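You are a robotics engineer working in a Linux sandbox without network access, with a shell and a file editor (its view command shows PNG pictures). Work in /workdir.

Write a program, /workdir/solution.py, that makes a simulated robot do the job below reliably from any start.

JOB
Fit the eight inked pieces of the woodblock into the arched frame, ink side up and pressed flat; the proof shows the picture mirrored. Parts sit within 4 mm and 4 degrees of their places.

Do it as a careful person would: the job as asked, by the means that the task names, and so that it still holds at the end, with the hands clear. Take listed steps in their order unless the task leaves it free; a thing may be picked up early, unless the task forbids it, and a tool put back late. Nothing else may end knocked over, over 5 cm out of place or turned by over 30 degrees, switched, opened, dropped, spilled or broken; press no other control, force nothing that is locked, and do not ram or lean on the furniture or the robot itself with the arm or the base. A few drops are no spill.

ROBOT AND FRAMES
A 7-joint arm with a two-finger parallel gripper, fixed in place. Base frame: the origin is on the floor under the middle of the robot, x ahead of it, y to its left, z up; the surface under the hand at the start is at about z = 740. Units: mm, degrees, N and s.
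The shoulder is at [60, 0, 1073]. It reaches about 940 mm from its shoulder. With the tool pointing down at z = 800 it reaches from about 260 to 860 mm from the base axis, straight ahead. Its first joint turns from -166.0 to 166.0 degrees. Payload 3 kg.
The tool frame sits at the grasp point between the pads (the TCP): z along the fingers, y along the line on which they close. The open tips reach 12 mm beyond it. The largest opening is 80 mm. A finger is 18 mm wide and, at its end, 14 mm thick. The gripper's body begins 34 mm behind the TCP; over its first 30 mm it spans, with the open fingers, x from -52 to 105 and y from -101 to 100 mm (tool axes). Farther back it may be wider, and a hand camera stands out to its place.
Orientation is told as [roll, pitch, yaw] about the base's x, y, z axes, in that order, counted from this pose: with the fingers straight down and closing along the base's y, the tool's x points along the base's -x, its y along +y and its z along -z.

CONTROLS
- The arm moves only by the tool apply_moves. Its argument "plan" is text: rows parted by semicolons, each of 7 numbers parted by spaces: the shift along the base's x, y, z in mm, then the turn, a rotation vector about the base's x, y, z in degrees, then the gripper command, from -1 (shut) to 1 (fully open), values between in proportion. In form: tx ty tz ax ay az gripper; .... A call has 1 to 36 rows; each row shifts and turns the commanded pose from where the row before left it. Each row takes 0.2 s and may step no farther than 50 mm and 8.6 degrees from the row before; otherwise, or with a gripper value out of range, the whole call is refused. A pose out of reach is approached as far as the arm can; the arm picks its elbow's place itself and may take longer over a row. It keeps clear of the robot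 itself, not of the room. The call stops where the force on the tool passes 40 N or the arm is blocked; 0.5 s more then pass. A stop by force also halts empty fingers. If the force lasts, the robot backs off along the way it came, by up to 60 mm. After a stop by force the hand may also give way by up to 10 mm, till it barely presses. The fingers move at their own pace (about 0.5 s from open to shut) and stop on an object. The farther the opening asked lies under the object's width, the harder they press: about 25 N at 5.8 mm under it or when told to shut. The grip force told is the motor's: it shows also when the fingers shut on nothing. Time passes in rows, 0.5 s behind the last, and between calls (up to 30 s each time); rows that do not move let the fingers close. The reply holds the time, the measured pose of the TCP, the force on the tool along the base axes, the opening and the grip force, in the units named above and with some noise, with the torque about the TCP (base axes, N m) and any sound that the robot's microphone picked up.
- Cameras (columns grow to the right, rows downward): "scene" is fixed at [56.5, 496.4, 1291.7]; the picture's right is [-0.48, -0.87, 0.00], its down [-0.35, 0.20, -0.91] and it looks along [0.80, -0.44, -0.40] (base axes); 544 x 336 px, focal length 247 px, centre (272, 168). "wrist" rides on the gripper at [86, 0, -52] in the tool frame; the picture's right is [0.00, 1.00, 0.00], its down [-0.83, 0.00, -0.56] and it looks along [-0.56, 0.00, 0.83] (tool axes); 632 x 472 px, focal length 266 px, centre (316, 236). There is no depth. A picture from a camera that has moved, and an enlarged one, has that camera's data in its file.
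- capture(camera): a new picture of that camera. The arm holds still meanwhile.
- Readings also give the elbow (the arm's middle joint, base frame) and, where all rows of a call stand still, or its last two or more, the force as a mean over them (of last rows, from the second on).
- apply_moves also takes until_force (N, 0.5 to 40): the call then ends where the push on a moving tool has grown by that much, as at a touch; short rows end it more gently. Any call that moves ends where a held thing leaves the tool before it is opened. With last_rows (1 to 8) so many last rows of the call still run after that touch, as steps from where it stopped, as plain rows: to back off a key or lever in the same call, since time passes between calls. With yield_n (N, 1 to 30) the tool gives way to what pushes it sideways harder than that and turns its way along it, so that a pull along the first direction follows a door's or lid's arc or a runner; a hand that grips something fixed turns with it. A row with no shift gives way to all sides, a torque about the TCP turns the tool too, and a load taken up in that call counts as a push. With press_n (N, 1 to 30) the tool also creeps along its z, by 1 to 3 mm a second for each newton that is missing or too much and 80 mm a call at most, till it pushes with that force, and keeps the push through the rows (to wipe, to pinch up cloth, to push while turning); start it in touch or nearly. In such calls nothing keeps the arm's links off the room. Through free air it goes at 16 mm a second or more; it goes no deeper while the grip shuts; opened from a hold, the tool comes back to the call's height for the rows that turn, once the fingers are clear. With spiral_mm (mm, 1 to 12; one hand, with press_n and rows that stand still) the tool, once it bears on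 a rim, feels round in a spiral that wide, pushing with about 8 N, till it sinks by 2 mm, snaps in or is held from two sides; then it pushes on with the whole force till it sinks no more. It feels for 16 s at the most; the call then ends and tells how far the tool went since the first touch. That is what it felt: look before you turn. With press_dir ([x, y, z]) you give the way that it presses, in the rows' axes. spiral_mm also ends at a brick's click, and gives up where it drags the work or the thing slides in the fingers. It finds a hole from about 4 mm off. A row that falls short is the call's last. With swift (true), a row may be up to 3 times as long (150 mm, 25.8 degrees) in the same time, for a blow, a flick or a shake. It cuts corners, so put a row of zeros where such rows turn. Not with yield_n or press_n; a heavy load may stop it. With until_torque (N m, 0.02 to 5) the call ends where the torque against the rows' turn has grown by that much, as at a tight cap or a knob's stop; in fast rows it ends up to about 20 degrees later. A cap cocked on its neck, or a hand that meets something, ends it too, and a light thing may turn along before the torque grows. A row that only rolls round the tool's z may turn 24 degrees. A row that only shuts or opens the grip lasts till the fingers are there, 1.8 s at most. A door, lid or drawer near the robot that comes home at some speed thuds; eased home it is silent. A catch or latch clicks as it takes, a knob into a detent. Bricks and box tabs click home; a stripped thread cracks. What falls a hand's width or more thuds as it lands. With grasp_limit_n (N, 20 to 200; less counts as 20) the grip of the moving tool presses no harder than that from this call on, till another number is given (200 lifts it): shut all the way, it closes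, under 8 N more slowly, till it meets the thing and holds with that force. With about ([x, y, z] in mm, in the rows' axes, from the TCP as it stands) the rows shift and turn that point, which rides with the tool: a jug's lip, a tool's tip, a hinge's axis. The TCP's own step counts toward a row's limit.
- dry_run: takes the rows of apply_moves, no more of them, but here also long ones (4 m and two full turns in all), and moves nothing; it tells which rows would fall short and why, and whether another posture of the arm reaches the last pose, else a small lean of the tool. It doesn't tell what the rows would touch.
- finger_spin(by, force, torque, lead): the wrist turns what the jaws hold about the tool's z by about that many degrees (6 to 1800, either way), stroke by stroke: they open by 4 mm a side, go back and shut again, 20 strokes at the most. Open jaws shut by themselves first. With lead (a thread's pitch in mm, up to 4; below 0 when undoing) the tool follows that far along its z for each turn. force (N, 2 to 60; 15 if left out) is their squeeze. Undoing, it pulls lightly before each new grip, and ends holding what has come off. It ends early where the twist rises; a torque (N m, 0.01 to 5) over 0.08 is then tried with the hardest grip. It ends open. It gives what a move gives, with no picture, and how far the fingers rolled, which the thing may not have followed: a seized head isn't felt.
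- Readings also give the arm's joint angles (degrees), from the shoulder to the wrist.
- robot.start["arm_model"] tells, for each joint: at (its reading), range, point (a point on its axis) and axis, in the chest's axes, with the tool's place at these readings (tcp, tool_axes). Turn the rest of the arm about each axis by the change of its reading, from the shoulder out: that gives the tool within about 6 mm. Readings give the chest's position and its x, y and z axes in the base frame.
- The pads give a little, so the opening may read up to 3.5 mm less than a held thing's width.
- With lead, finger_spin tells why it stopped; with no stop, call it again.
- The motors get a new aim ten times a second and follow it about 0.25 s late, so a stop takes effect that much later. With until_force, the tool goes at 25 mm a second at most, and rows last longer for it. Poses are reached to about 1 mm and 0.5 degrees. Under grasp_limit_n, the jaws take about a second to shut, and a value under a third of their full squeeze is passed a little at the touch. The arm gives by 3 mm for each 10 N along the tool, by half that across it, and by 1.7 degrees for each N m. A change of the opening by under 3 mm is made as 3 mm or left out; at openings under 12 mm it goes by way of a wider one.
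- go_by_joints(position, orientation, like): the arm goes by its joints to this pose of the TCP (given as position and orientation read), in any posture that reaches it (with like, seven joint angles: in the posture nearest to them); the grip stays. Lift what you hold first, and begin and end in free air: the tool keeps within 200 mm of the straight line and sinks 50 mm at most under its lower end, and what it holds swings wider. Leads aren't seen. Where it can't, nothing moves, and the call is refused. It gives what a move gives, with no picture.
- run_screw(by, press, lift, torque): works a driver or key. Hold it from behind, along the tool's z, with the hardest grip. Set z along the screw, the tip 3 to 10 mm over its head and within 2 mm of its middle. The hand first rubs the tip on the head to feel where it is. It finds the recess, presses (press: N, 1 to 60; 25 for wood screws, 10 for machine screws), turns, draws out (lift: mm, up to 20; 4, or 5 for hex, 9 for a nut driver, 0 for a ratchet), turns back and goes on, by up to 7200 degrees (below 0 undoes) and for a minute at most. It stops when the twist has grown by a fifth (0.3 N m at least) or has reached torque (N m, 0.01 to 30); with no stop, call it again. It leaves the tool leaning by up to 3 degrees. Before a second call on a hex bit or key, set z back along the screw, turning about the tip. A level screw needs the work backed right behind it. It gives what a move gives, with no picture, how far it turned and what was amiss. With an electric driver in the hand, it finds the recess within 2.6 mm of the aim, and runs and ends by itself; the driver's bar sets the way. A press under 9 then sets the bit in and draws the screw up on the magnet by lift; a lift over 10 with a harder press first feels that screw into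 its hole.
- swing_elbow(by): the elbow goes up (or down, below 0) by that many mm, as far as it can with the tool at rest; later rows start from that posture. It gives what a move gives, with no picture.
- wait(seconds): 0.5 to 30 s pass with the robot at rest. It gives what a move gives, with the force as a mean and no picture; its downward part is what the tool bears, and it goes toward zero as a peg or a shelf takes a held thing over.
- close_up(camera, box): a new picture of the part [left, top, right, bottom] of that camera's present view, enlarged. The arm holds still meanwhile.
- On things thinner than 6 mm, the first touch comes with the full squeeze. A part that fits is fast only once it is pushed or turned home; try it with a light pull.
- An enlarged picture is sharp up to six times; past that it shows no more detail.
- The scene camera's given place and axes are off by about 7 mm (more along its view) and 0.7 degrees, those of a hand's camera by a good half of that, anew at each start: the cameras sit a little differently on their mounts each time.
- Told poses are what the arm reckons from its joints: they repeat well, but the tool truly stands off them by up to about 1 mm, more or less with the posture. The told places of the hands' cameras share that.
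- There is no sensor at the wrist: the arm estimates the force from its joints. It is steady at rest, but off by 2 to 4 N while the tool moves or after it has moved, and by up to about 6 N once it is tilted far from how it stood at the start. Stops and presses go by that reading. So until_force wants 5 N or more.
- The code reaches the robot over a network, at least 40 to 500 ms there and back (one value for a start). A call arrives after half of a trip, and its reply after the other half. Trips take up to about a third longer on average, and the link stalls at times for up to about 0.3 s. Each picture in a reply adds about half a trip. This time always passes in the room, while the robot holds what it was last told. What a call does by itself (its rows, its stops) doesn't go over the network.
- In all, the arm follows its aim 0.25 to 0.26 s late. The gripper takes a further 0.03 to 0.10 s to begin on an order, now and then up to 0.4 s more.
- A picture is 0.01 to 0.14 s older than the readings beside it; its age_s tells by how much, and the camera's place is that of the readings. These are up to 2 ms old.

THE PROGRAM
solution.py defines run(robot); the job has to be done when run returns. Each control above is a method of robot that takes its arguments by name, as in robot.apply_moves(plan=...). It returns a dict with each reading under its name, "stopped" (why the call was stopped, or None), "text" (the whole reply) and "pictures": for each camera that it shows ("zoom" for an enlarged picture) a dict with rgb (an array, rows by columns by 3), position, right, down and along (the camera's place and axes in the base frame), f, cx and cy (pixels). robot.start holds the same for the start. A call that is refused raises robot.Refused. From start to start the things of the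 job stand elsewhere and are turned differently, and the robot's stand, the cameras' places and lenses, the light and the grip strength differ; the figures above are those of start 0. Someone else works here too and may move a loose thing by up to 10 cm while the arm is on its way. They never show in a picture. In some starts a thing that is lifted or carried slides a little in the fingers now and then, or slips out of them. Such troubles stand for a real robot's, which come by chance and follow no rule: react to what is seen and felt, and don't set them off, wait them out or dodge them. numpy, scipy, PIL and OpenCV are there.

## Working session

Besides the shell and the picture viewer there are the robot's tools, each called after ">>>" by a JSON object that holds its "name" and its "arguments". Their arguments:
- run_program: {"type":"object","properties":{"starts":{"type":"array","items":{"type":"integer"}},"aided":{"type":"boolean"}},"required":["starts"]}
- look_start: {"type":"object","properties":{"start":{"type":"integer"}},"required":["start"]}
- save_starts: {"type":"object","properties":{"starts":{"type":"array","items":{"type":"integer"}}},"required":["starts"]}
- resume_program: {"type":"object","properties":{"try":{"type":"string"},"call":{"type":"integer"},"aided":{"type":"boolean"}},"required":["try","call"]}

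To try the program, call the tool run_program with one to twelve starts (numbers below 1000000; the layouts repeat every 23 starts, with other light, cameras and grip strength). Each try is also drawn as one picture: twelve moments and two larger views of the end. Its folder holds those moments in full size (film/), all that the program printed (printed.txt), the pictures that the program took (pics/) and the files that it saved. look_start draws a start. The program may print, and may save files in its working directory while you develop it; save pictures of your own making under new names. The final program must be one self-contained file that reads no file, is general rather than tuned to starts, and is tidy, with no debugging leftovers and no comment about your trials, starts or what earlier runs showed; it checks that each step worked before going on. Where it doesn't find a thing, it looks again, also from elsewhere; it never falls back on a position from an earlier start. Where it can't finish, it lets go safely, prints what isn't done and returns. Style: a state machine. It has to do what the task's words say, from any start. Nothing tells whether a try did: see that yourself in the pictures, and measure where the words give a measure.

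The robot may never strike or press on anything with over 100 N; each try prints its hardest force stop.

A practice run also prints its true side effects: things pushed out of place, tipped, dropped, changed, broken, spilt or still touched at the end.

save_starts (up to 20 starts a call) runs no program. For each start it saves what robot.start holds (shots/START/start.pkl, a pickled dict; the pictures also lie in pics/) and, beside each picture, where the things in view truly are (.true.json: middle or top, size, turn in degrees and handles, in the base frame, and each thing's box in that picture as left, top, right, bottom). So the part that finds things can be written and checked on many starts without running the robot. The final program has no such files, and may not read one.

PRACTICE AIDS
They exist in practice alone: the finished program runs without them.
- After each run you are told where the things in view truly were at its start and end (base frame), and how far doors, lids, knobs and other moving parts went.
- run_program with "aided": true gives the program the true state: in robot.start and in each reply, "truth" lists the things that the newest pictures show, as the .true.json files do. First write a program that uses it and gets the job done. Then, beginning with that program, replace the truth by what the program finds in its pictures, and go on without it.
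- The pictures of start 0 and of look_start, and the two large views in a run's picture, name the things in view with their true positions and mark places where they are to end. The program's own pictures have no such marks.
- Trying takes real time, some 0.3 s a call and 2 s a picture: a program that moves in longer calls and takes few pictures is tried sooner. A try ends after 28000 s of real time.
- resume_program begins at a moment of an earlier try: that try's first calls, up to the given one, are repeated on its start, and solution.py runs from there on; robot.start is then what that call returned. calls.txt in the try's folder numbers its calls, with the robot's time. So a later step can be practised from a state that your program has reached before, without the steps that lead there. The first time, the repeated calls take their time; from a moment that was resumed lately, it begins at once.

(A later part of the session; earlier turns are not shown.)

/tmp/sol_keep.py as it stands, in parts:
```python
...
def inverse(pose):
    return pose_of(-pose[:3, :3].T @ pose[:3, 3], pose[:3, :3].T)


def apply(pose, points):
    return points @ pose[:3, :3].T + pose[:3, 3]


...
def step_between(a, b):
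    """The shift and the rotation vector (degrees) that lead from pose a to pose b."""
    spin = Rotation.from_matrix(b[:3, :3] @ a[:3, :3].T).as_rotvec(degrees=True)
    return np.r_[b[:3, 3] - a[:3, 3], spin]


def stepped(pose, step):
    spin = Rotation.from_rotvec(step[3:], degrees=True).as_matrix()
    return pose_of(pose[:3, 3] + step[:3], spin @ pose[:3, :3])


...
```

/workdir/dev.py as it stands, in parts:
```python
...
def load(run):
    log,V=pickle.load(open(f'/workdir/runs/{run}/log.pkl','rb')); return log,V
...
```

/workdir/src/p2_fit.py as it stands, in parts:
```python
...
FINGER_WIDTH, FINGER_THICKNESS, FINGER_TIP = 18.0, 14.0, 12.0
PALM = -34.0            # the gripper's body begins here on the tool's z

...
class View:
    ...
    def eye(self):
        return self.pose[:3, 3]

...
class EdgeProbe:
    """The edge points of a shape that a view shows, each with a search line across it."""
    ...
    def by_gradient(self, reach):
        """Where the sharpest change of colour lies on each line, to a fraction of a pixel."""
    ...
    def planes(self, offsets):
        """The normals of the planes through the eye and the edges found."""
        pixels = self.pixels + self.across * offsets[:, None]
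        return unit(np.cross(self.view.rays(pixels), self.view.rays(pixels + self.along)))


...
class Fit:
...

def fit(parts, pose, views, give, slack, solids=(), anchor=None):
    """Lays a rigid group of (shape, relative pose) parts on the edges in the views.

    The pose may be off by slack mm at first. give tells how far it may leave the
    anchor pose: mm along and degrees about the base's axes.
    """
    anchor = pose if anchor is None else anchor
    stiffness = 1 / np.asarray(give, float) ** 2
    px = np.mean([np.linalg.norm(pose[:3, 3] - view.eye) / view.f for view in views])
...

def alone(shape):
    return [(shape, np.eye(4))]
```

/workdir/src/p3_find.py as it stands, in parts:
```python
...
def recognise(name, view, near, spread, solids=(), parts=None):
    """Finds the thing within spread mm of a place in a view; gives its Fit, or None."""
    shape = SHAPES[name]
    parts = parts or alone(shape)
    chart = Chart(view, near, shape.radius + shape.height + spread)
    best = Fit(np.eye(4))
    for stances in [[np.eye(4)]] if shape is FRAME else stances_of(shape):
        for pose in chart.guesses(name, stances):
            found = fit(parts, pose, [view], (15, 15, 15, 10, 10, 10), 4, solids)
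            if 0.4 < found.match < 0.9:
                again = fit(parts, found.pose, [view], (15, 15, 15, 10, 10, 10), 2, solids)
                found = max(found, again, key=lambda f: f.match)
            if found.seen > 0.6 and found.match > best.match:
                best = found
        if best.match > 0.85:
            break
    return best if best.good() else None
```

View /workdir/start0/pics/000_scene.png

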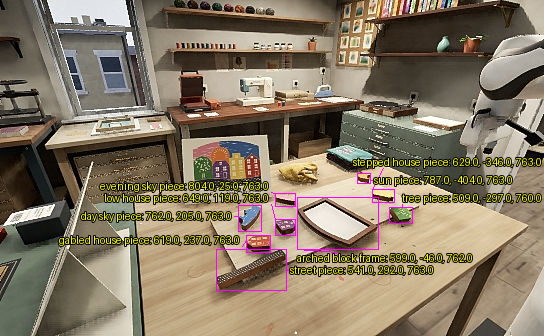

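```bash
cd /workdir && cat show_truth.py; python - <<'E'
import pickle
a=pickle.load(open('all.pkl','rb'))
print(type(a), list(a)[:3] if hasattr(a,'keys') else len(a))
k=list(a)[0]; print(a[k])
E
```

```text
import json,sys,pickle,glob
for s in sys.argv[1:]:
    d={}
    for c in ('scene','wrist'):
        for t in json.load(open(f'shots/{s}/pics/000_{c}.true.json'))['things']: d[t['name']]=t
    st=pickle.load(open(f'shots/{s}/start.pkl','rb'))
    print('==',s,st['position'],st['orientation'],st['pictures']['scene']['position'],st['pictures']['scene']['f'],st['pictures']['wrist']['f'],st['pictures']['wrist']['rgb'].shape, st['chest position'])
    for n,t in d.items():
        print('  ',n.ljust(22),t['centre'],t['size'],t['yaw'],t['tilt'],t['foot_top_z'],{k:v for k,v in t.items() if k not in('name','centre','size','yaw','tilt','foot_top_z','box')})
<class 'dict'> [0, 1, 2]
{'arched block frame': {'name': 'arched block frame', 'centre': [599.0, -46.0, 762.0], 'size': [236.0, 178.0, 20.0], 'yaw': 8.0, 'tilt': 0, 'foot_top_z': [752.0, 772.0], 'box': [419, 218, 544, 329]}, 'street piece': {'name': 'street piece', 'centre': [541.0, 292.0, 763.0], 'size': [199.0, 28.0, 22.0], 'yaw': -88.0, 'tilt': 0, 'foot_top_z': [752.0, 774.0]}, 'gabled house piece': {'name': 'gabled house piece', 'centre': [619.0, 237.0, 763.0], 'size': [47.0, 75.0, 22.0], 'yaw': -23.0, 'tilt': 0, 'foot_top_z': [752.0, 774.0], 'box': [602, 274, 632, 308]}, 'stepped house piece': {'name': 'stepped house piece', 'centre': [629.0, -346.0, 763.0], 'size': [45.0, 79.0, 22.0], 'yaw': 125.0, 'tilt': 0, 'foot_top_z': [752.0, 774.0], 'box': [286, 274, 328, 315]}, 'low house piece': {'name': 'low house piece', 'centre': [649.0, 119.0, 763.0], 'size': [51.0, 59.0, 22.0], 'yaw': 170.0, 'tilt': 0, 'foot_top_z': [752.0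, 774.0], 'box': [535, 289, 583, 319]}, 'tree piece': {'name': 'tree piece', 'centre': [509.0, -297.0, 760.0], 'size': [53.0, 72.0, 22.0], 'yaw': 167.0, 'tilt': 19, 'foot_top_z': [738.0, 781.0], 'box': [313, 219, 363, 261]}, 'sun piece': {'name': 'sun piece', 'centre': [787.0, -404.0, 763.0], 'size': [55.0, 55.0, 22.0], 'yaw': -53.0, 'tilt': 0, 'foot_top_z': [752.0, 774.0], 'box': [261, 331, 293, 358]}, 'day sky piece': {'name': 'day sky piece', 'centre': [762.0, 205.0, 763.0], 'size': [119.0, 64.0, 22.0], 'yaw': 118.0, 'tilt': 0, 'foot_top_z': [752.0, 774.0], 'box': [536, 319, 611, 361]}, 'evening sky piece': {'name': 'evening sky piece', 'centre': [804.0, 25.0, 763.0], 'size': [79.0, 58.0, 22.0], 'yaw': 55.0, 'tilt': 0, 'foot_top_z': [752.0, 774.0], 'box': [473, 335, 495, 363]}}
```

```bash
cd /workdir && python - <<'E'
import pickle, numpy as np
a=pickle.load(open('all.pkl','rb'))
for s,d in a.items():
    fr=[t for n,t in d.items() if 'frame' in n][0]
    out=[]
    for n,t in d.items():
        r=np.hypot(t['centre'][0]-60,t['centre'][1])
        if t['tilt']>1 or t['centre'][2]!=763 and 'frame' not in n or r>790 or r<400: out.append(f"{n[:7]} r{r:.0f} z{t['centre'][2]:.0f} t{t['tilt']} {t['foot_top_z']}")
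    print(s,len(d),'frame',fr['centre'],fr['yaw'],'|',' ; '.join(out))
E
ls shots/5 shots/5/pics; cat runs/008_start6/trace.txt | cut -c1-220 | grep -v '^     mv' | head -60
```

```text
0 9 frame [599.0, -46.0, 762.0] 8.0 | tree pi r538 z760 t19 [738.0, 781.0] ; sun pie r832 z763 t0 [752.0, 774.0]
1 10 frame [618.0, -100.0, 762.0] -90.0 | street  r467 z761 t7 [740.0, 782.0] ; gabled  r644 z760 t19 [736.0, 784.0] ; stepped r604 z759 t11 [739.0, 779.0] ; tree pi r513 z751 t0 [740.0, 762.0] ; sun pie r701 z758 t15 [740.0, 776.0] ; inking  r623 z746 t0 [740.0, 752.0]
2 10 frame [568.0, 50.0, 762.0] -90.0 | street  r497 z761 t8 [739.0, 782.0] ; gabled  r673 z757 t13 [738.0, 776.0] ; tree pi r365 z751 t0 [740.0, 762.0] ; sun pie r494 z760 t20 [739.0, 780.0] ; inking  r567 z746 t0 [740.0, 752.0]
3 10 frame [621.0, 55.0, 762.0] -90.0 | street  r558 z760 t7 [740.0, 780.0] ; tree pi r469 z758 t12 [739.0, 776.0] ; sun pie r767 z751 t0 [740.0, 762.0] ; inking  r620 z746 t0 [740.0, 752.0]
4 9 frame [587.0, -101.0, 762.0] 73.0 | street  r448 z759 t5 [740.0, 778.0] ; stepped r801 z757 t13 [739.0, 774.0] ; tree pi r548 z751 t0 [740.0, 762.0] ; sun pie r694 z761 t24 [738.0, 783.0]
5 9 frame [627.0, -48.0, 762.0] -90.0 | street  r484 z753 t90 [736.0, 770.0] ; gabled  r700 z758 t13 [737.0, 778.0] ; stepped r797 z763 t0 [752.0, 774.0] ; tree pi r466 z751 t0 [740.0, 762.0]
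6 9 frame [560.0, 105.0, 762.0] -91.0 | tree pi r401 z760 t18 [740.0, 780.0]
7 10 frame [628.0, -175.0, 762.0] -90.0 | street  r592 z751 t0 [740.0, 762.0] ; tree pi r414 z751 t0 [740.0, 762.0] ; sun pie r792 z763 t0 [752.0, 774.0] ; inking  r617 z746 t0 [740.0, 752.0]
8 10 frame [568.0, 100.0, 762.0] -90.0 | street  r519 z758 t12 [739.0, 776.0] ; inking  r574 z746 t0 [740.0, 752.0]
9 10 frame [562.0, -28.0, 762.0] -91.0 | street  r461 z751 t0 [740.0, 762.0] ; sun pie r499 z751 t0 [740.0, 762.0] ; inking  r560 z746 t0 [740.0, 752.0]
10 9 frame [619.0, 36.0, 762.0] -90.0 | gabled  r732 z759 t19 [739.0, 779.0] ; tree pi r410 z751 t0 [740.0, 762.0] ; sun pie r474 z751 t0 [740.0, 762.0]
11 10 frame [622.0, 96.0, 762.0] 175.0 | street  r541 z751 t0 [740.0, 762.0] ; low hou r812 z759 t21 [740.0, 779.0] ; tree pi r462 z762 t18 [740.0, 784.0] ; sun pie r512 z758 t12 [739.0, 777.0] ; inking  r617 z746 t0 [740.0, 752.0]
12 10 frame [568.0, 50.0, 762.0] -90.0 | tree pi r370 z751 t0 [740.0, 762.0] ; inking  r567 z746 t0 [740.0, 752.0]
13 9 frame [568.0, -100.0, 762.0] -90.0 | gabled  r600 z760 t13 [740.0, 781.0] ; tree pi r380 z751 t0 [740.0, 762.0] ; sun pie r660 z761 t26 [736.0, 787.0]
14 9 frame [618.0, 0.0, 762.0] -90.0 | stepped r518 z751 t0 [740.0, 762.0] ; tree pi r490 z761 t15 [740.0, 781.0]
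15 9 frame [622.0, 14.0, 762.0] -90.0 | street  r479 z751 t0 [740.0, 762.0] ; tree pi r491 z761 t26 [739.0, 783.0]
16 10 frame [510.0, 434.0, 762.0] -45.0 | street  r558 z759 t5 [740.0, 779.0] ; stepped r853 z763 t0 [752.0, 774.0] ; low hou r800 z763 t0 [752.0, 774.0] ; tree pi r489 z751 t0 [740.0, 762.0] ; evening r828 z763 t0 [752.0, 774.0] ; inking  r682 z746 t0 [740.0, 752.0]
17 10 frame [627.0, 144.0, 762.0] -89.0 | gabled  r796 z759 t22 [739.0, 780.0] ; stepped r598 z762 t16 [740.0, 784.0] ; tree pi r395 z751 t0 [740.0, 762.0] ; sun pie r736 z751 t0 [740.0, 762.0] ; day sky r830 z763 t0 [752.0, 774.0] ; inking  r641 z746 t0 [740.0, 752.0]
18 9 frame [618.0, -100.0, 762.0] -90.0 | gabled  r456 z751 t0 [740.0, 762.0] ; stepped r865 z763 t0 [752.0, 774.0] ; tree pi r536 z751 t0 [740.0, 762.0]
19 10 frame [622.0, -83.0, 762.0] -5.0 | stepped r826 z763 t0 [752.0, 774.0] ; tree pi r498 z751 t0 [740.0, 762.0] ; evening r796 z763 t0 [752.0, 774.0] ; inking  r617 z746 t0 [740.0, 752.0]
20 9 frame [568.0, 200.0, 762.0] -90.0 | tree pi r456 z751 t0 [740.0, 762.0] ; sun pie r387 z751 t0 [740.0, 762.0] ; evening r735 z761 t19 [735.0, 787.0]
21 10 frame [503.0, 448.0, 762.0] -46.0 | gabled  r805 z763 t0 [752.0, 774.0] ; stepped r575 z757 t10 [740.0, 775.0] ; low hou r793 z763 t0 [752.0, 774.0] ; tree pi r474 z751 t0 [740.0, 762.0] ; sun pie r729 z751 t0 [740.0, 762.0] ; evening r821 z763 t0 [752.0, 774.0] ; inking  r687 z746 t0 [740.0, 752.0]
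22 10 frame [575.0, 66.0, 762.0] -89.0 | tree pi r348 z751 t0 [740.0, 762.0] ; sun pie r693 z751 t0 [740.0, 762.0] ; inking  r576 z746 t0 [740.0, 752.0]
shots/5:
pics
start.pkl

shots/5/pics:
000_scene.json
000_scene.png
000_scene.true.json
000_wrist.json
000_wrist.png
000_wrist.true.json
[4] find_frame None -> calibrate #0(fram 0.99/1.00)
[20] calibrate None -> find_pieces #1(fram 0.91/0.97) #2(fram 0.95/1.00) #3(fram 0.94/1.00) #4(fram 0.95/1.00) frame [559.95,104.42,771.73] mount [ 84.07, -0.2 ,-52.19]
[32] find_pieces None -> choose #5 #6(stre 0.96/0.99) #7(gabl 0.97/0.81) #8(tree 0.96/1.00) #9(step 0.97/0.97) #10(low  0.95/1.00) #11(even 0.97/1.00) #12(sun 0.98/1.00) #13 #14(day  0.96/0.68)
[37] approach street -> take #15(stre 0.97/1.00) piece [494.96,364.53,773.77] tilt 1 r 568 grasp [-20.33, -1.8 ,  3.44] hd 0 lean 8 roll 0 w 20 c 1.3
[48] take street -> carry
[54] carry street -> align #16(stre 0.97/0.38) inhand [ 0.16, 0.37, 0.64,-1.78, 0.91,-0.32] w 19.8
[55] align street -> align #17(stre 0.93/0.38)(fram 0.69/0.55) err [ -0.41,  0.26,-11.72,  0.27, -0.55, -0.42] fr [560.4 ,104.6 ,-91.07]
[55] align street -> find_frame #18(stre 0.93/0.38)(fram 0.54/0.42) err [ 0.54,-0.16,-0.77,-0.03,-0.77, 0.1 ] fr [560.4 ,104.6 ,-91.07]
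[60] find_frame street -> carry #19(fram 0.98/0.66)
[65] carry street -> align #20(stre 0.98/0.38) inhand [ 0.2 , 0.37, 0.28,-1.27, 0.55,-0.16] w 19.8
[70] align street -> align #21(stre 0.94/0.38)(fram 0.66/0.56) err [ -1.42,  1.22,-11.21, -0.24,  0.05, -0.31] fr [560.3 ,104.62,-91.12]
[70] align street -> find_frame #22(stre 0.96/0.38)(fram 0.49/0.40) err [ 0.03, 0.94,-1.08,-0.26,-0.78, 0.11] fr [560.3 ,104.62,-91.12]
[74] find_frame street -> carry #23(fram 0.98/0.66)
[80] carry street -> align #24(stre 0.99/0.38) inhand [ 0.18, 0.36, 0.23,-1.17, 0.54,-0.07] w 19.8
[84] align street -> align #25(stre 0.94/0.38)(fram 0.68/0.57) err [ -0.57,  1.64,-12.7 , -0.32,  0.13, -0.03] fr [560.34,104.74,-91.1 ]
[84] align street -> find_frame #26(stre 0.93/0.38)(fram 0.57/0.42) err [-0.14,-0.54,-0.19,-0.13,-0.95, 0.04] fr [560.34,104.74,-91.1 ]
[88] find_frame street -> carry #27(fram 0.99/0.66)
[94] carry street -> align #28(stre 0.99/0.38) inhand [ 0.17, 0.33, 0.24,-1.63, 0.53,-0.07] w 19.8
[95] align street -> align #29(stre 0.92/0.38)(fram 0.67/0.55) err [ -0.07,  1.59,-11.92, -0.58, -0.79,  0.13] fr [560.46,104.69,-91.1 ]
[95] align street -> find_frame #30(stre 0.94/0.38)(fram 0.43/0.44) err [-0.26, 0.24,-0.24, 0.28,-0.58,-0.27] fr [560.46,104.69,-91.1 ]
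[99] find_frame street -> carry #31(fram 0.99/0.66)
[105] carry street -> align #32(stre 0.99/0.38) inhand [ 0.15, 0.31, 0.24,-1.67, 0.51,-0.04] w 19.8
[107] align street -> align #33(stre 0.92/0.38)(fram 0.67/0.55) err [ -1.17,  1.01,-11.47, -0.49, -1.21, -0.37] fr [560.37,104.86,-91.04]
[107] align street -> find_frame #34(stre 0.96/0.38)(fram 0.52/0.43) err [ 0.19, 0.23,-0.54, 0.07,-0.04, 0.02] fr [560.37,104.86,-91.04]
[112] find_frame street -> carry #35(fram 0.98/0.66)
[117] carry street -> align #36(stre 0.98/0.38) inhand [ 0.12, 0.32, 0.28,-1.38, 0.54, 0.03] w 19.8
[118] align street -> align #37(stre 0.94/0.38)(fram 0.68/0.55) err [  0.4 ,  1.31,-11.61, -0.32, -3.03, -0.09] fr [560.59,104.6 ,-91.12]
[122] align street -> align #38(stre 0.93/0.38)(fram 0.63/0.51) err [-0.7 , 0.4 ,-0.5 ,-0.19, 1.45,-0.11] fr [560.27,104.85,-91.06]
[122] align street -> find_frame #39(stre 0.96/0.38)(fram 0.55/0.40) err [ 0.32, 0.23, 0.03, 0.1 ,-1.3 , 0.01] fr [560.27,104.85,-91.06]
[127] find_frame street -> carry #40(fram 0.99/0.66)
[132] carry street -> align #41(stre 0.99/0.38) inhand [ 0.08, 0.35, 0.32,-0.17, 0.59, 0.23] w 19.8
[137] align street -> align #42(stre 0.91/0.38)(fram 0.73/0.57) err [ -0.22,  0.58,-11.6 , -0.27, -1.85, -0.13] fr [560.28,104.92,-91.08]
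[137] align street -> lower #43(stre 0.91/0.38)(fram 0.64/0.52) err [-0.2 ,-0.49,-0.35,-0.17,-0.04,-0.11] fr [560.28,104.81,-91.09]
[143] lower street -> let_go
[146] let_go street -> check
[147] check street -> press #44(fram 0.86/0.65)(stre 0.85/0.93) off [ 0.73, 0.8 ,-0.27,-0.71,-1.1 , 0.03]
[164] press street -> check
[166] check street -> press #45(fram 0.86/0.65)(stre 0.88/0.92) off [ 0.59, 0.79,-0.58,-0.59,-1.32, 0.03]
[184] press street -> check
[185] check street -> choose #46(fram 0.85/0.65)(stre 0.88/0.92) off [-0.11, 0.8 ,-1.35,-0.2 , 0.15,-0.04]
[192] approach gabled house -> take #47(gabl 0.96/1.00) piece [611.51,426.38,773.75] tilt 0 r 697 grasp [-0.25, 0.  , 3.  ] hd 90 lean 0 roll 0 w 47 c -2.8
[200] take gabled house -> <lambda>
[208] find_pieces gabled house -> choose #48 #49(gabl 0.95/1.00) #50(low  0.97/1.00) #51(day  0.98/0.99) #52(even 0.93/0.98) #53 #54(tree 0.98/1.00) #55(step 0.90/0.97) #56(sun 0.97/0.97)
[214] approach gabled house -> take #57(gabl 0.99/1.00) piece [555.2 ,426.77,773.92] tilt 0 r 654 grasp [-0.25,-6.  , 3.  ] hd 90 lean 0 roll 0 w 47 c -1.9
[224] take gabled house -> carry
[228] carry gabled house -> align #58(gabl 0.93/0.70) inhand [-0.4 , 0.4 ,-0.77,-0.25, 0.03, 0.26] w 46.4
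[231] align gabled house -> align #59(gabl 0.92/0.71)(fram 0.87/0.53) err [ -0.72,  0.5 ,-11.66,  0.51, -0.3 ,  0.02] fr [559.92,105.25,-91.08]
[231] align gabled house -> lower #60(gabl 0.93/0.71)(fram 0.74/0.47) err [ 0.14,-0.28,-0.11,-0.13, 0.23,-0.01] fr [559.94,105.08,-91.13]
[238] lower gabled house -> let_go
[241] let_go gabled house -> check
[242] check gabled house -> press #61(fram 0.70/0.84)(gabl 0.99/0.87) off [-0.37, 0.84,-0.49, 0.22, 0.29, 0.15]
[248] press gabled house -> check
[249] check gabled house -> choose #62(fram 0.67/0.84)(gabl 0.99/0.87) off [-0.36, 0.84,-0.52, 0.14, 0.36, 0.24]
[253] approach tree -> take #63(tree 0.96/1.00) piece [444.52,-96.49,769.92] tilt 17 r 396 grasp [-0.31, 0.  , 3.  ] hd 90 lean 0 roll 0 w 53 c -2.4
[264] take tree -> carry
[268] carry tree -> align #64(tree 0.95/0.77) inhand [ 0.35, 0.47,-0.84,-0.38, 0.28, 0.18] w 52.4
[269] align tree -> align #65(tree 0.90/0.77)(fram 0.63/0.50) err [  1.15, -0.32,-12.21, -0.14,  0.22,  0.03] fr [560.48,105.  ,-91.02]
[269] align tree -> lower #66(tree 0.92/0.77)(fram 0.62/0.44) err [ 0.22, 0.51, 0.15,-0.03, 0.35, 0.08] fr [560.43,105.38,-91.08]
[276] lower tree -> let_go
[279] let_go tree -> check
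```

>>> {"name": "look_start", "arguments": {"start": 5}}

```text
time_s: 0.0
position: [408.9, 140.9, 1048.2]
orientation: [0.0, 0.0, 0.0]
contact_force: [0.0, 0.0, 0.0]
ft_torque: [0.0, 0.0, 0.0]
gripper_width: 80.0
grasp_force: 0.1
joint angles: [20.4, -29.0, 1.5, 151.1, 0.8, 57.9, 21.3]
elbow: [-17.1, -26.0, 1389.0]
chest position: [-0.2, 0.0, 1073.0]
chest axes: [[1.0, 0.0, 0.0], [0.0, 1.0, 0.0], [0.0, 0.0, 1.0]]
pictures: runs/010_start5/pics/000_scene.png, runs/010_start5/pics/000_wrist.png
```

View /workdir/runs/010_start5/pics/000_wrist.png

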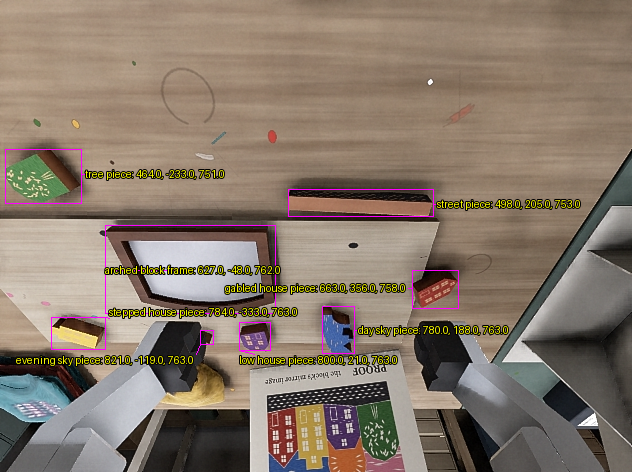

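```bash
cd /workdir && sed -n 55,75p runs/008_start6/trace.txt | cut -c1-50 >/dev/null; grep -n -A3 'approach gabled' runs/008_start6/trace.txt | cut -c1-260 | head -12; ls runs/007_start5 runs/007_start5/pics; python show_truth.py 5
```

```text
49:[192] approach gabled house -> take #47(gabl 0.96/1.00) piece [611.51,426.38,773.75] tilt 0 r 697 grasp [-0.25, 0.  , 3.  ] hd 90 lean 0 roll 0 w 47 c -2.8
50-     mv 9 [  0.04,  0.01,-18.  ] 8 -> [610.6, 426.3, 786.4] F [1.0, 0.0, 1.1] w 58.9 stopped in row 8: the force on the tool changed by as much as was asked; the commanded pose now lies on the row's line, as far along as the tool got 
51-[200] take gabled house -> <lambda>
52-[208] find_pieces gabled house -> choose #48 #49(gabl 0.95/1.00) #50(low  0.97/1.00) #51(day  0.98/0.99) #52(even 0.93/0.98) #53 #54(tree 0.98/1.00) #55(step 0.90/0.97) #56(sun 0.97/0.97)
53:[214] approach gabled house -> take #57(gabl 0.99/1.00) piece [555.2 ,426.77,773.92] tilt 0 r 654 grasp [-0.25,-6.  , 3.  ] hd 90 lean 0 roll 0 w 47 c -1.9
54-     mv 9 [  0.06, -0.01,-18.  ] 8 -> [554.5, 420.8, 776.0] F [0.7, 0.8, 0.6] w 58.9 None 
55-[224] take gabled house -> carry
56-[228] carry gabled house -> align #58(gabl 0.93/0.70) inhand [-0.4 , 0.4 ,-0.77,-0.25, 0.03, 0.26] w 46.4
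runs/007_start5:
calls.txt
film
film.png
log.pkl
pics
printed.txt
solution.py

runs/007_start5/pics:
000_scene.json
000_scene.png
000_wrist.json
000_wrist.png
002_wrist.json
002_wrist.png
005_wrist.json
005_wrist.png
007_wrist.json
007_wrist.png
010_wrist.json
010_wrist.png
012_wrist.json
012_wrist.png
015_wrist.json
015_wrist.png
017_wrist.json
017_wrist.png
020_wrist.json
020_wrist.png
024_zoom.json
024_zoom.png
026_zoom.json
026_zoom.png
029_zoom.json
029_zoom.png
031_zoom.json
031_zoom.png
033_zoom.json
033_zoom.png
036_zoom.json
036_zoom.png
038_zoom.json
038_zoom.png
041_zoom.json
041_zoom.png
== 5 [408.9, 140.9, 1048.2] [0.0, 0.0, 0.0] [  54.3 -497.5 1448.5] 232.5 265.9 (472, 632, 3) [-0.2, 0.0, 1073.0]
   arched block frame     [627.0, -48.0, 762.0] [236.0, 178.0, 20.0] -90.0 0 [752.0, 772.0] {}
   street piece           [498.0, 205.0, 753.0] [199.0, 28.0, 22.0] 88.0 90 [736.0, 770.0] {}
   gabled house piece     [663.0, 356.0, 758.0] [47.0, 75.0, 22.0] 27.0 13 [737.0, 778.0] {}
   stepped house piece    [784.0, -333.0, 763.0] [45.0, 79.0, 22.0] 148.0 0 [752.0, 774.0] {}
   low house piece        [800.0, 21.0, 763.0] [51.0, 59.0, 22.0] -85.0 0 [752.0, 774.0] {}
   tree piece             [464.0, -233.0, 751.0] [53.0, 72.0, 22.0] -160.0 0 [740.0, 762.0] {}
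   sun piece              [584.0, -413.0, 763.0] [55.0, 55.0, 22.0] 143.0 0 [752.0, 774.0] {}
   day sky piece          [780.0, 188.0, 763.0] [119.0, 64.0, 22.0] 180.0 0 [752.0, 774.0] {}
   evening sky piece      [821.0, -119.0, 763.0] [79.0, 58.0, 22.0] 140.0 0 [752.0, 774.0] {}
```

```bash
cd /workdir && python - <<'E'
import pickle, numpy as np
a=pickle.load(open('all.pkl','rb'))
for s,d in a.items():
    fr=[t for n,t in d.items() if 'frame' in n][0]
    for n,t in d.items():
        if 'inking' in n: print(s,n,t['centre'],t['size'],t['yaw'],'frame',fr['centre'],fr['yaw'])
E
python - <<'E'
import cv2,numpy as np
ims=[cv2.imread(f'/workdir/shots/{s}/pics/000_wrist.png') for s in (11,16,17,18,19,21)]
for s,i in zip((11,16,17,18,19,21),ims): cv2.putText(i,str(s),(10,30),0,1,(0,0,255),2)
cv2.imwrite('/workdir/v/a.png',np.vstack([np.hstack(ims[:3]),np.hstack(ims[3:])]))
E
```

```text
1 inking board [675.0, -100.0, 746.0] [760.0, 310.0, 12.0] -90.0 frame [618.0, -100.0, 762.0] -90.0
2 inking board [625.0, 50.0, 746.0] [760.0, 310.0, 12.0] -90.0 frame [568.0, 50.0, 762.0] -90.0
3 inking board [678.0, 55.0, 746.0] [760.0, 310.0, 12.0] -90.0 frame [621.0, 55.0, 762.0] -90.0
7 inking board [675.0, 50.0, 746.0] [760.0, 310.0, 12.0] -90.0 frame [628.0, -175.0, 762.0] -90.0
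8 inking board [625.0, 100.0, 746.0] [760.0, 310.0, 12.0] -90.0 frame [568.0, 100.0, 762.0] -90.0
9 inking board [619.0, -29.0, 746.0] [760.0, 310.0, 12.0] -91.0 frame [562.0, -28.0, 762.0] -91.0
11 inking board [675.0, 50.0, 746.0] [760.0, 310.0, 12.0] -90.0 frame [622.0, 96.0, 762.0] 175.0
12 inking board [625.0, 50.0, 746.0] [760.0, 310.0, 12.0] -90.0 frame [568.0, 50.0, 762.0] -90.0
16 inking board [550.0, 475.0, 746.0] [760.0, 310.0, 12.0] -45.0 frame [510.0, 434.0, 762.0] -45.0
17 inking board [684.0, 145.0, 746.0] [760.0, 310.0, 12.0] -89.0 frame [627.0, 144.0, 762.0] -89.0
19 inking board [675.0, -50.0, 746.0] [760.0, 310.0, 12.0] -90.0 frame [622.0, -83.0, 762.0] -5.0
21 inking board [545.0, 487.0, 746.0] [760.0, 310.0, 12.0] -46.0 frame [503.0, 448.0, 762.0] -46.0
22 inking board [632.0, 67.0, 746.0] [760.0, 310.0, 12.0] -89.0 frame [575.0, 66.0, 762.0] -89.0
```

View /workdir/v/a.png

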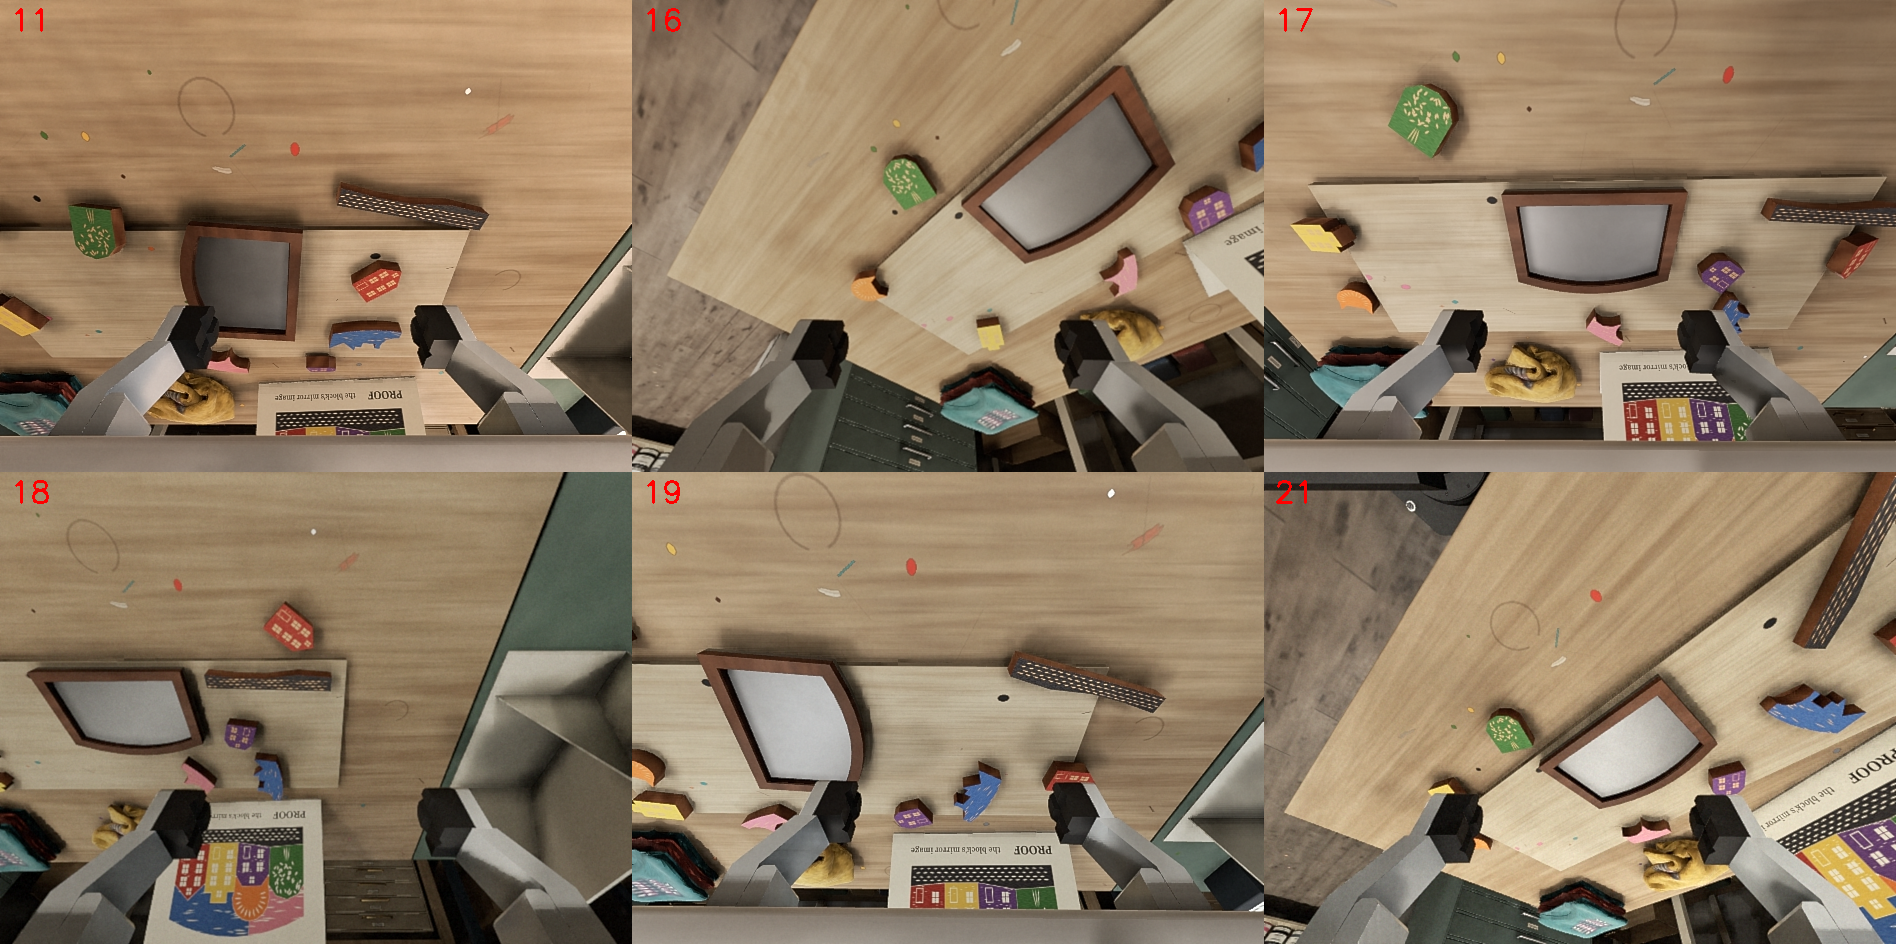

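```bash
cd /workdir && cp -r src src_v1 && python - <<'E'
import re
s=open('src/p2_fit.py').read()
old=s[s.index('def fit(parts'):s.index('def alone')]
new='''def fit(parts, pose, view, give, slack, solids=(), anchor=None, axes=np.eye(3)):
    """Lays a rigid group of (shape, relative pose) parts on the edges in a view.

    The pose may be off by slack mm at first. give tells how far it is likely to lie
    from the anchor pose: mm along the axes, and degrees about them.
    """
    anchor = pose if anchor is None else anchor
    axes = np.kron(np.eye(2), axes) / give
    stiffness = axes @ axes.T
    slack_px = slack * view.f / np.linalg.norm(pose[:3, 3] - view.eye)
    rough = [r for r in slack_px * np.array([1, 1, 0.7, 0.5, 0.35, 0.25, 0.15]) if r > 2.5]

    def probes(is_rough):
        placed = [(shape, pose @ offset) for shape, offset in parts]
        return [EdgeProbe(view, shape, at, [*solids, *placed[:i], *placed[i + 1:]], is_rough)
                for i, (shape, at) in enumerate(placed)]

    for stage, reach in enumerate(rough + [2.5, 2.0, 1.5]):
        is_rough = stage < len(rough)
        rows = []
        for probe in probes(is_rough):
            if len(probe.points) > 5:
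                offsets, found = (probe.by_colours if is_rough else probe.by_gradient)(reach)
                rows.append(np.column_stack([apply(inverse(pose), probe.points),
                                             probe.planes(offsets), probe.mm_per_px,
                                             probe.trust])[found])
        if sum(map(len, rows)) < 15:
            return Fit(pose)
        rows = np.vstack(rows)
        local, normals, trust = rows[:, :3], rows[:, 3:6], rows[:, 7]
        noise = rows[:, 6] * reach * (0.3 if is_rough else 0.2)
        for _ in range(5):
            points = apply(pose, local)
            miss = (normals * (points - view.eye)).sum(1)
            weight = POINT_WEIGHT * trust / (noise ** 2 + miss ** 2)
            slope = np.hstack([normals, np.radians(np.cross(points - pose[:3, 3], normals))])
            pull = stiffness @ step_between(pose, anchor) - slope.T @ (weight * miss)
            pose = stepped(pose, np.linalg.solve(slope.T * weight @ slope + stiffness, pull))
    hits, shown, wanted = [], 0, 0
    for probe in probes(is_rough=False):
        wanted += probe.wanted
        if len(probe.points):
            offsets, found = probe.by_gradient(2.5)
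            near = abs(offsets) < np.maximum(0.8, 0.35 / probe.mm_per_px)
            hits += list((found & near)[probe.telling])
            shown += len(offsets)
    return Fit(pose, sum(hits) / max(len(hits), 1), shown / max(wanted, 1))


'''
s=s.replace(old,new)
s=s.replace("PALM = -34.0 ","POINT_WEIGHT = 0.1      # neighbouring points of an edge err alike, so each counts for little\nPALM = -34.0 ")
open('src/p2_fit.py','w').write(s)
s=open('src/p3_find.py').read()
s=s.replace("pose, [view], (15","pose, view, (15")
open('src/p3_find.py','w').write(s)
E
cat t16.py; cat t14.py; cat t8.py; cat t20.py
```

```text
from dev import *
CAL=pickle.load(open('cal.pkl','rb'))
ims=[]
for s in range(12):
    log,T=pickle.load(open(f'runs/007_start{s}/log.pkl','rb'))
    out=[]; t0=time.time()
    for tag,po,pic in log:
        if not tag.endswith('piece'): continue
        v=mkview(po,pic,CAL[s]); n=tag[:-6]; sh=PIECES[n]
        P=truth_pose(T[tag]); 
        r=recognise(n,v,np.r_[P[:2,3]+(8,-6),768],25)
        if r is None: out.append(n[:3]+' NONE'); ims.append(draw(v,[])); continue
        out.append('%s %.2f z%.0f t%.0f d%.0f,%.0f'%(tag[:3],r.match,r.pose[2,3],tilt_of(r.pose),np.linalg.norm(r.pose[:2,3]-P[:2,3]),wrapped(heading_of(r.pose)-heading_of(P))))
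        if r.match<.85 or tilt_of(r.pose)>22: ims.append(draw(v,[(sh,r.pose)]))
    print(s,'|'.join(out),round(time.time()-t0,1))
print(len(ims)); sheet(ims[:12],4,'a.png',(474,354))
from dev import *
CAL=pickle.load(open('cal.pkl','rb')); POSES=pickle.load(open('poses.pkl','rb'))
ims=[]
for s in range(12):
    log,T=pickle.load(open(f'runs/007_start{s}/log.pkl','rb'))
    hits={n:[] for n in PIECES}; false={n:0 for n in PIECES}; fr=[]
    for tag,po,pic in log[:4]:
        v=mkview(po,pic,CAL[s]); t0=time.time()
        c=v.on_level(np.array([[316,200.]]),768)[0]
        ch=Chart(v,c,420)
        for n,sh in PIECES.items():
            P=truth_pose(T[n+' piece'])
            for i,p in enumerate(ch.patches(n,sh)):
                if np.hypot(p[0]-60,p[1])>930 or np.hypot(p[0]-60,p[1])<280: continue
                d=np.linalg.norm((p-P[:3,3])[:2])
                if d<(60 if n in('street','frame') else 25): hits[n].append((i,round(d)))
                else: false[n]+=1
        v=mkview(po,pic); F=truth_pose(T['arched block frame'])
        g=Chart(v,c,420).guesses('frame',[np.eye(4)])
        r=recognise('frame',v,g[0][:3,3],20) if g else None
        fr.append('-' if r is None else '%.2f,%.0f,%.0f'%(r.match,*distance(r.pose,F)))
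    print(s,' '.join('%s %d/%d'%(n[:4],len(hits[n]),false[n]) for n in PIECES),round(time.time()-t0,2),fr)
from dev import *
ims=[];CAL={}
for s in range(12):
    log,T=pickle.load(open(f'runs/007_start{s}/log.pkl','rb'))
    F=truth_pose(T['arched block frame']); obs=[]
    t0=time.time()
    for tag,po,pic in log:
        if tag!='frame': continue
        v=mkview(po,pic); r=fit(alone(FRAME),F,[v],[10,10,10,2,2,5],8)
        r=fit(alone(FRAME),r.pose,[v],[10,10,10,2,2,5],1)
        obs.append((v,r))
        if s in(2,6): ims.append(draw(v,[(FRAME,r.pose)]))
    X=at_height(FRAME.outline[[0,1,2,6,10]],0)
    def res(x):
        M=MOUNT0@stepped(np.eye(4),x[:6]); Fp=stepped(F,x[6:])
        return np.concatenate([(apply(v.tool@M@inverse(v.pose)@r.pose,X)-apply(Fp,X)).ravel() for v,r in obs])
    sol=optimize.least_squares(res,np.zeros(12))
    CAL[s]=MOUNT0@stepped(np.eye(4),sol.x[:6])
    print(s,np.array([r.match for v,r in obs]),np.array([r.seen for v,r in obs]),sol.x,'rms',sol.fun.reshape(4,-1,3).std((0,1)),round(time.time()-t0,1))
sheet(ims,4,'a.png',(474,354)); pickle.dump(CAL,open('cal.pkl','wb'))
from dev import *
for run in sys.argv[1:]:
    log,V=load(run)
    views=[view_of(d) for d in V[1:5]]; frame=V[1]['fits'][0]['init']
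    for v in views: v.mount=V[0]['mount']
    for slack in (12,5,2):
        S=[(v,fit(alone(FRAME),frame,[v],(10,10,10,2,2,5),slack)) for v in views]
        mount,frame,err=hand_eye(S,frame)
        for v in views: v.mount=mount
    print(run,[round(f.match,2) for v,f in S],err,frame[:3,3],mount[:3,3],V[10]['mount'][:3,3])
    for i,d in enumerate(V[:75]):
        fs=[f for f in d['fits'] if f['parts'][0][0]=='frame']
        if i<5 or not fs: continue
        f=fs[0]; v=view_of(d); v.mount=mount
        solids=[(SHAPES[n],p) for n,p in f['solids']]
        seated=[(SHAPES[n],SHAPES[n].home) for n,p in f['parts'][1:]]
        a=fit(alone(FRAME),frame,[v],(3,3,.5,.1,.1,1),1.5,solids+[(s,frame@p) for s,p in seated])
        b=fit(alone(FRAME),frame,[v],(3,3,3,.1,.1,1),1.5,solids+[(s,frame@p) for s,p in seated])
        c=fit(alone(FRAME)+seated,frame,[v],(3,3,.5,.1,.1,1),1.5,solids)
        print(i,len(seated),'z%.0f'%v.tool[2,3],'%.2f/%.2f'%(a.match,a.seen),step_between(frame,a.pose)[[0,1,2,5]],'%.2f'%b.match,step_between(frame,b.pose)[[0,1,2,5]],'%.2f'%c.match,step_between(frame,c.pose)[[0,1,2,5]])
```

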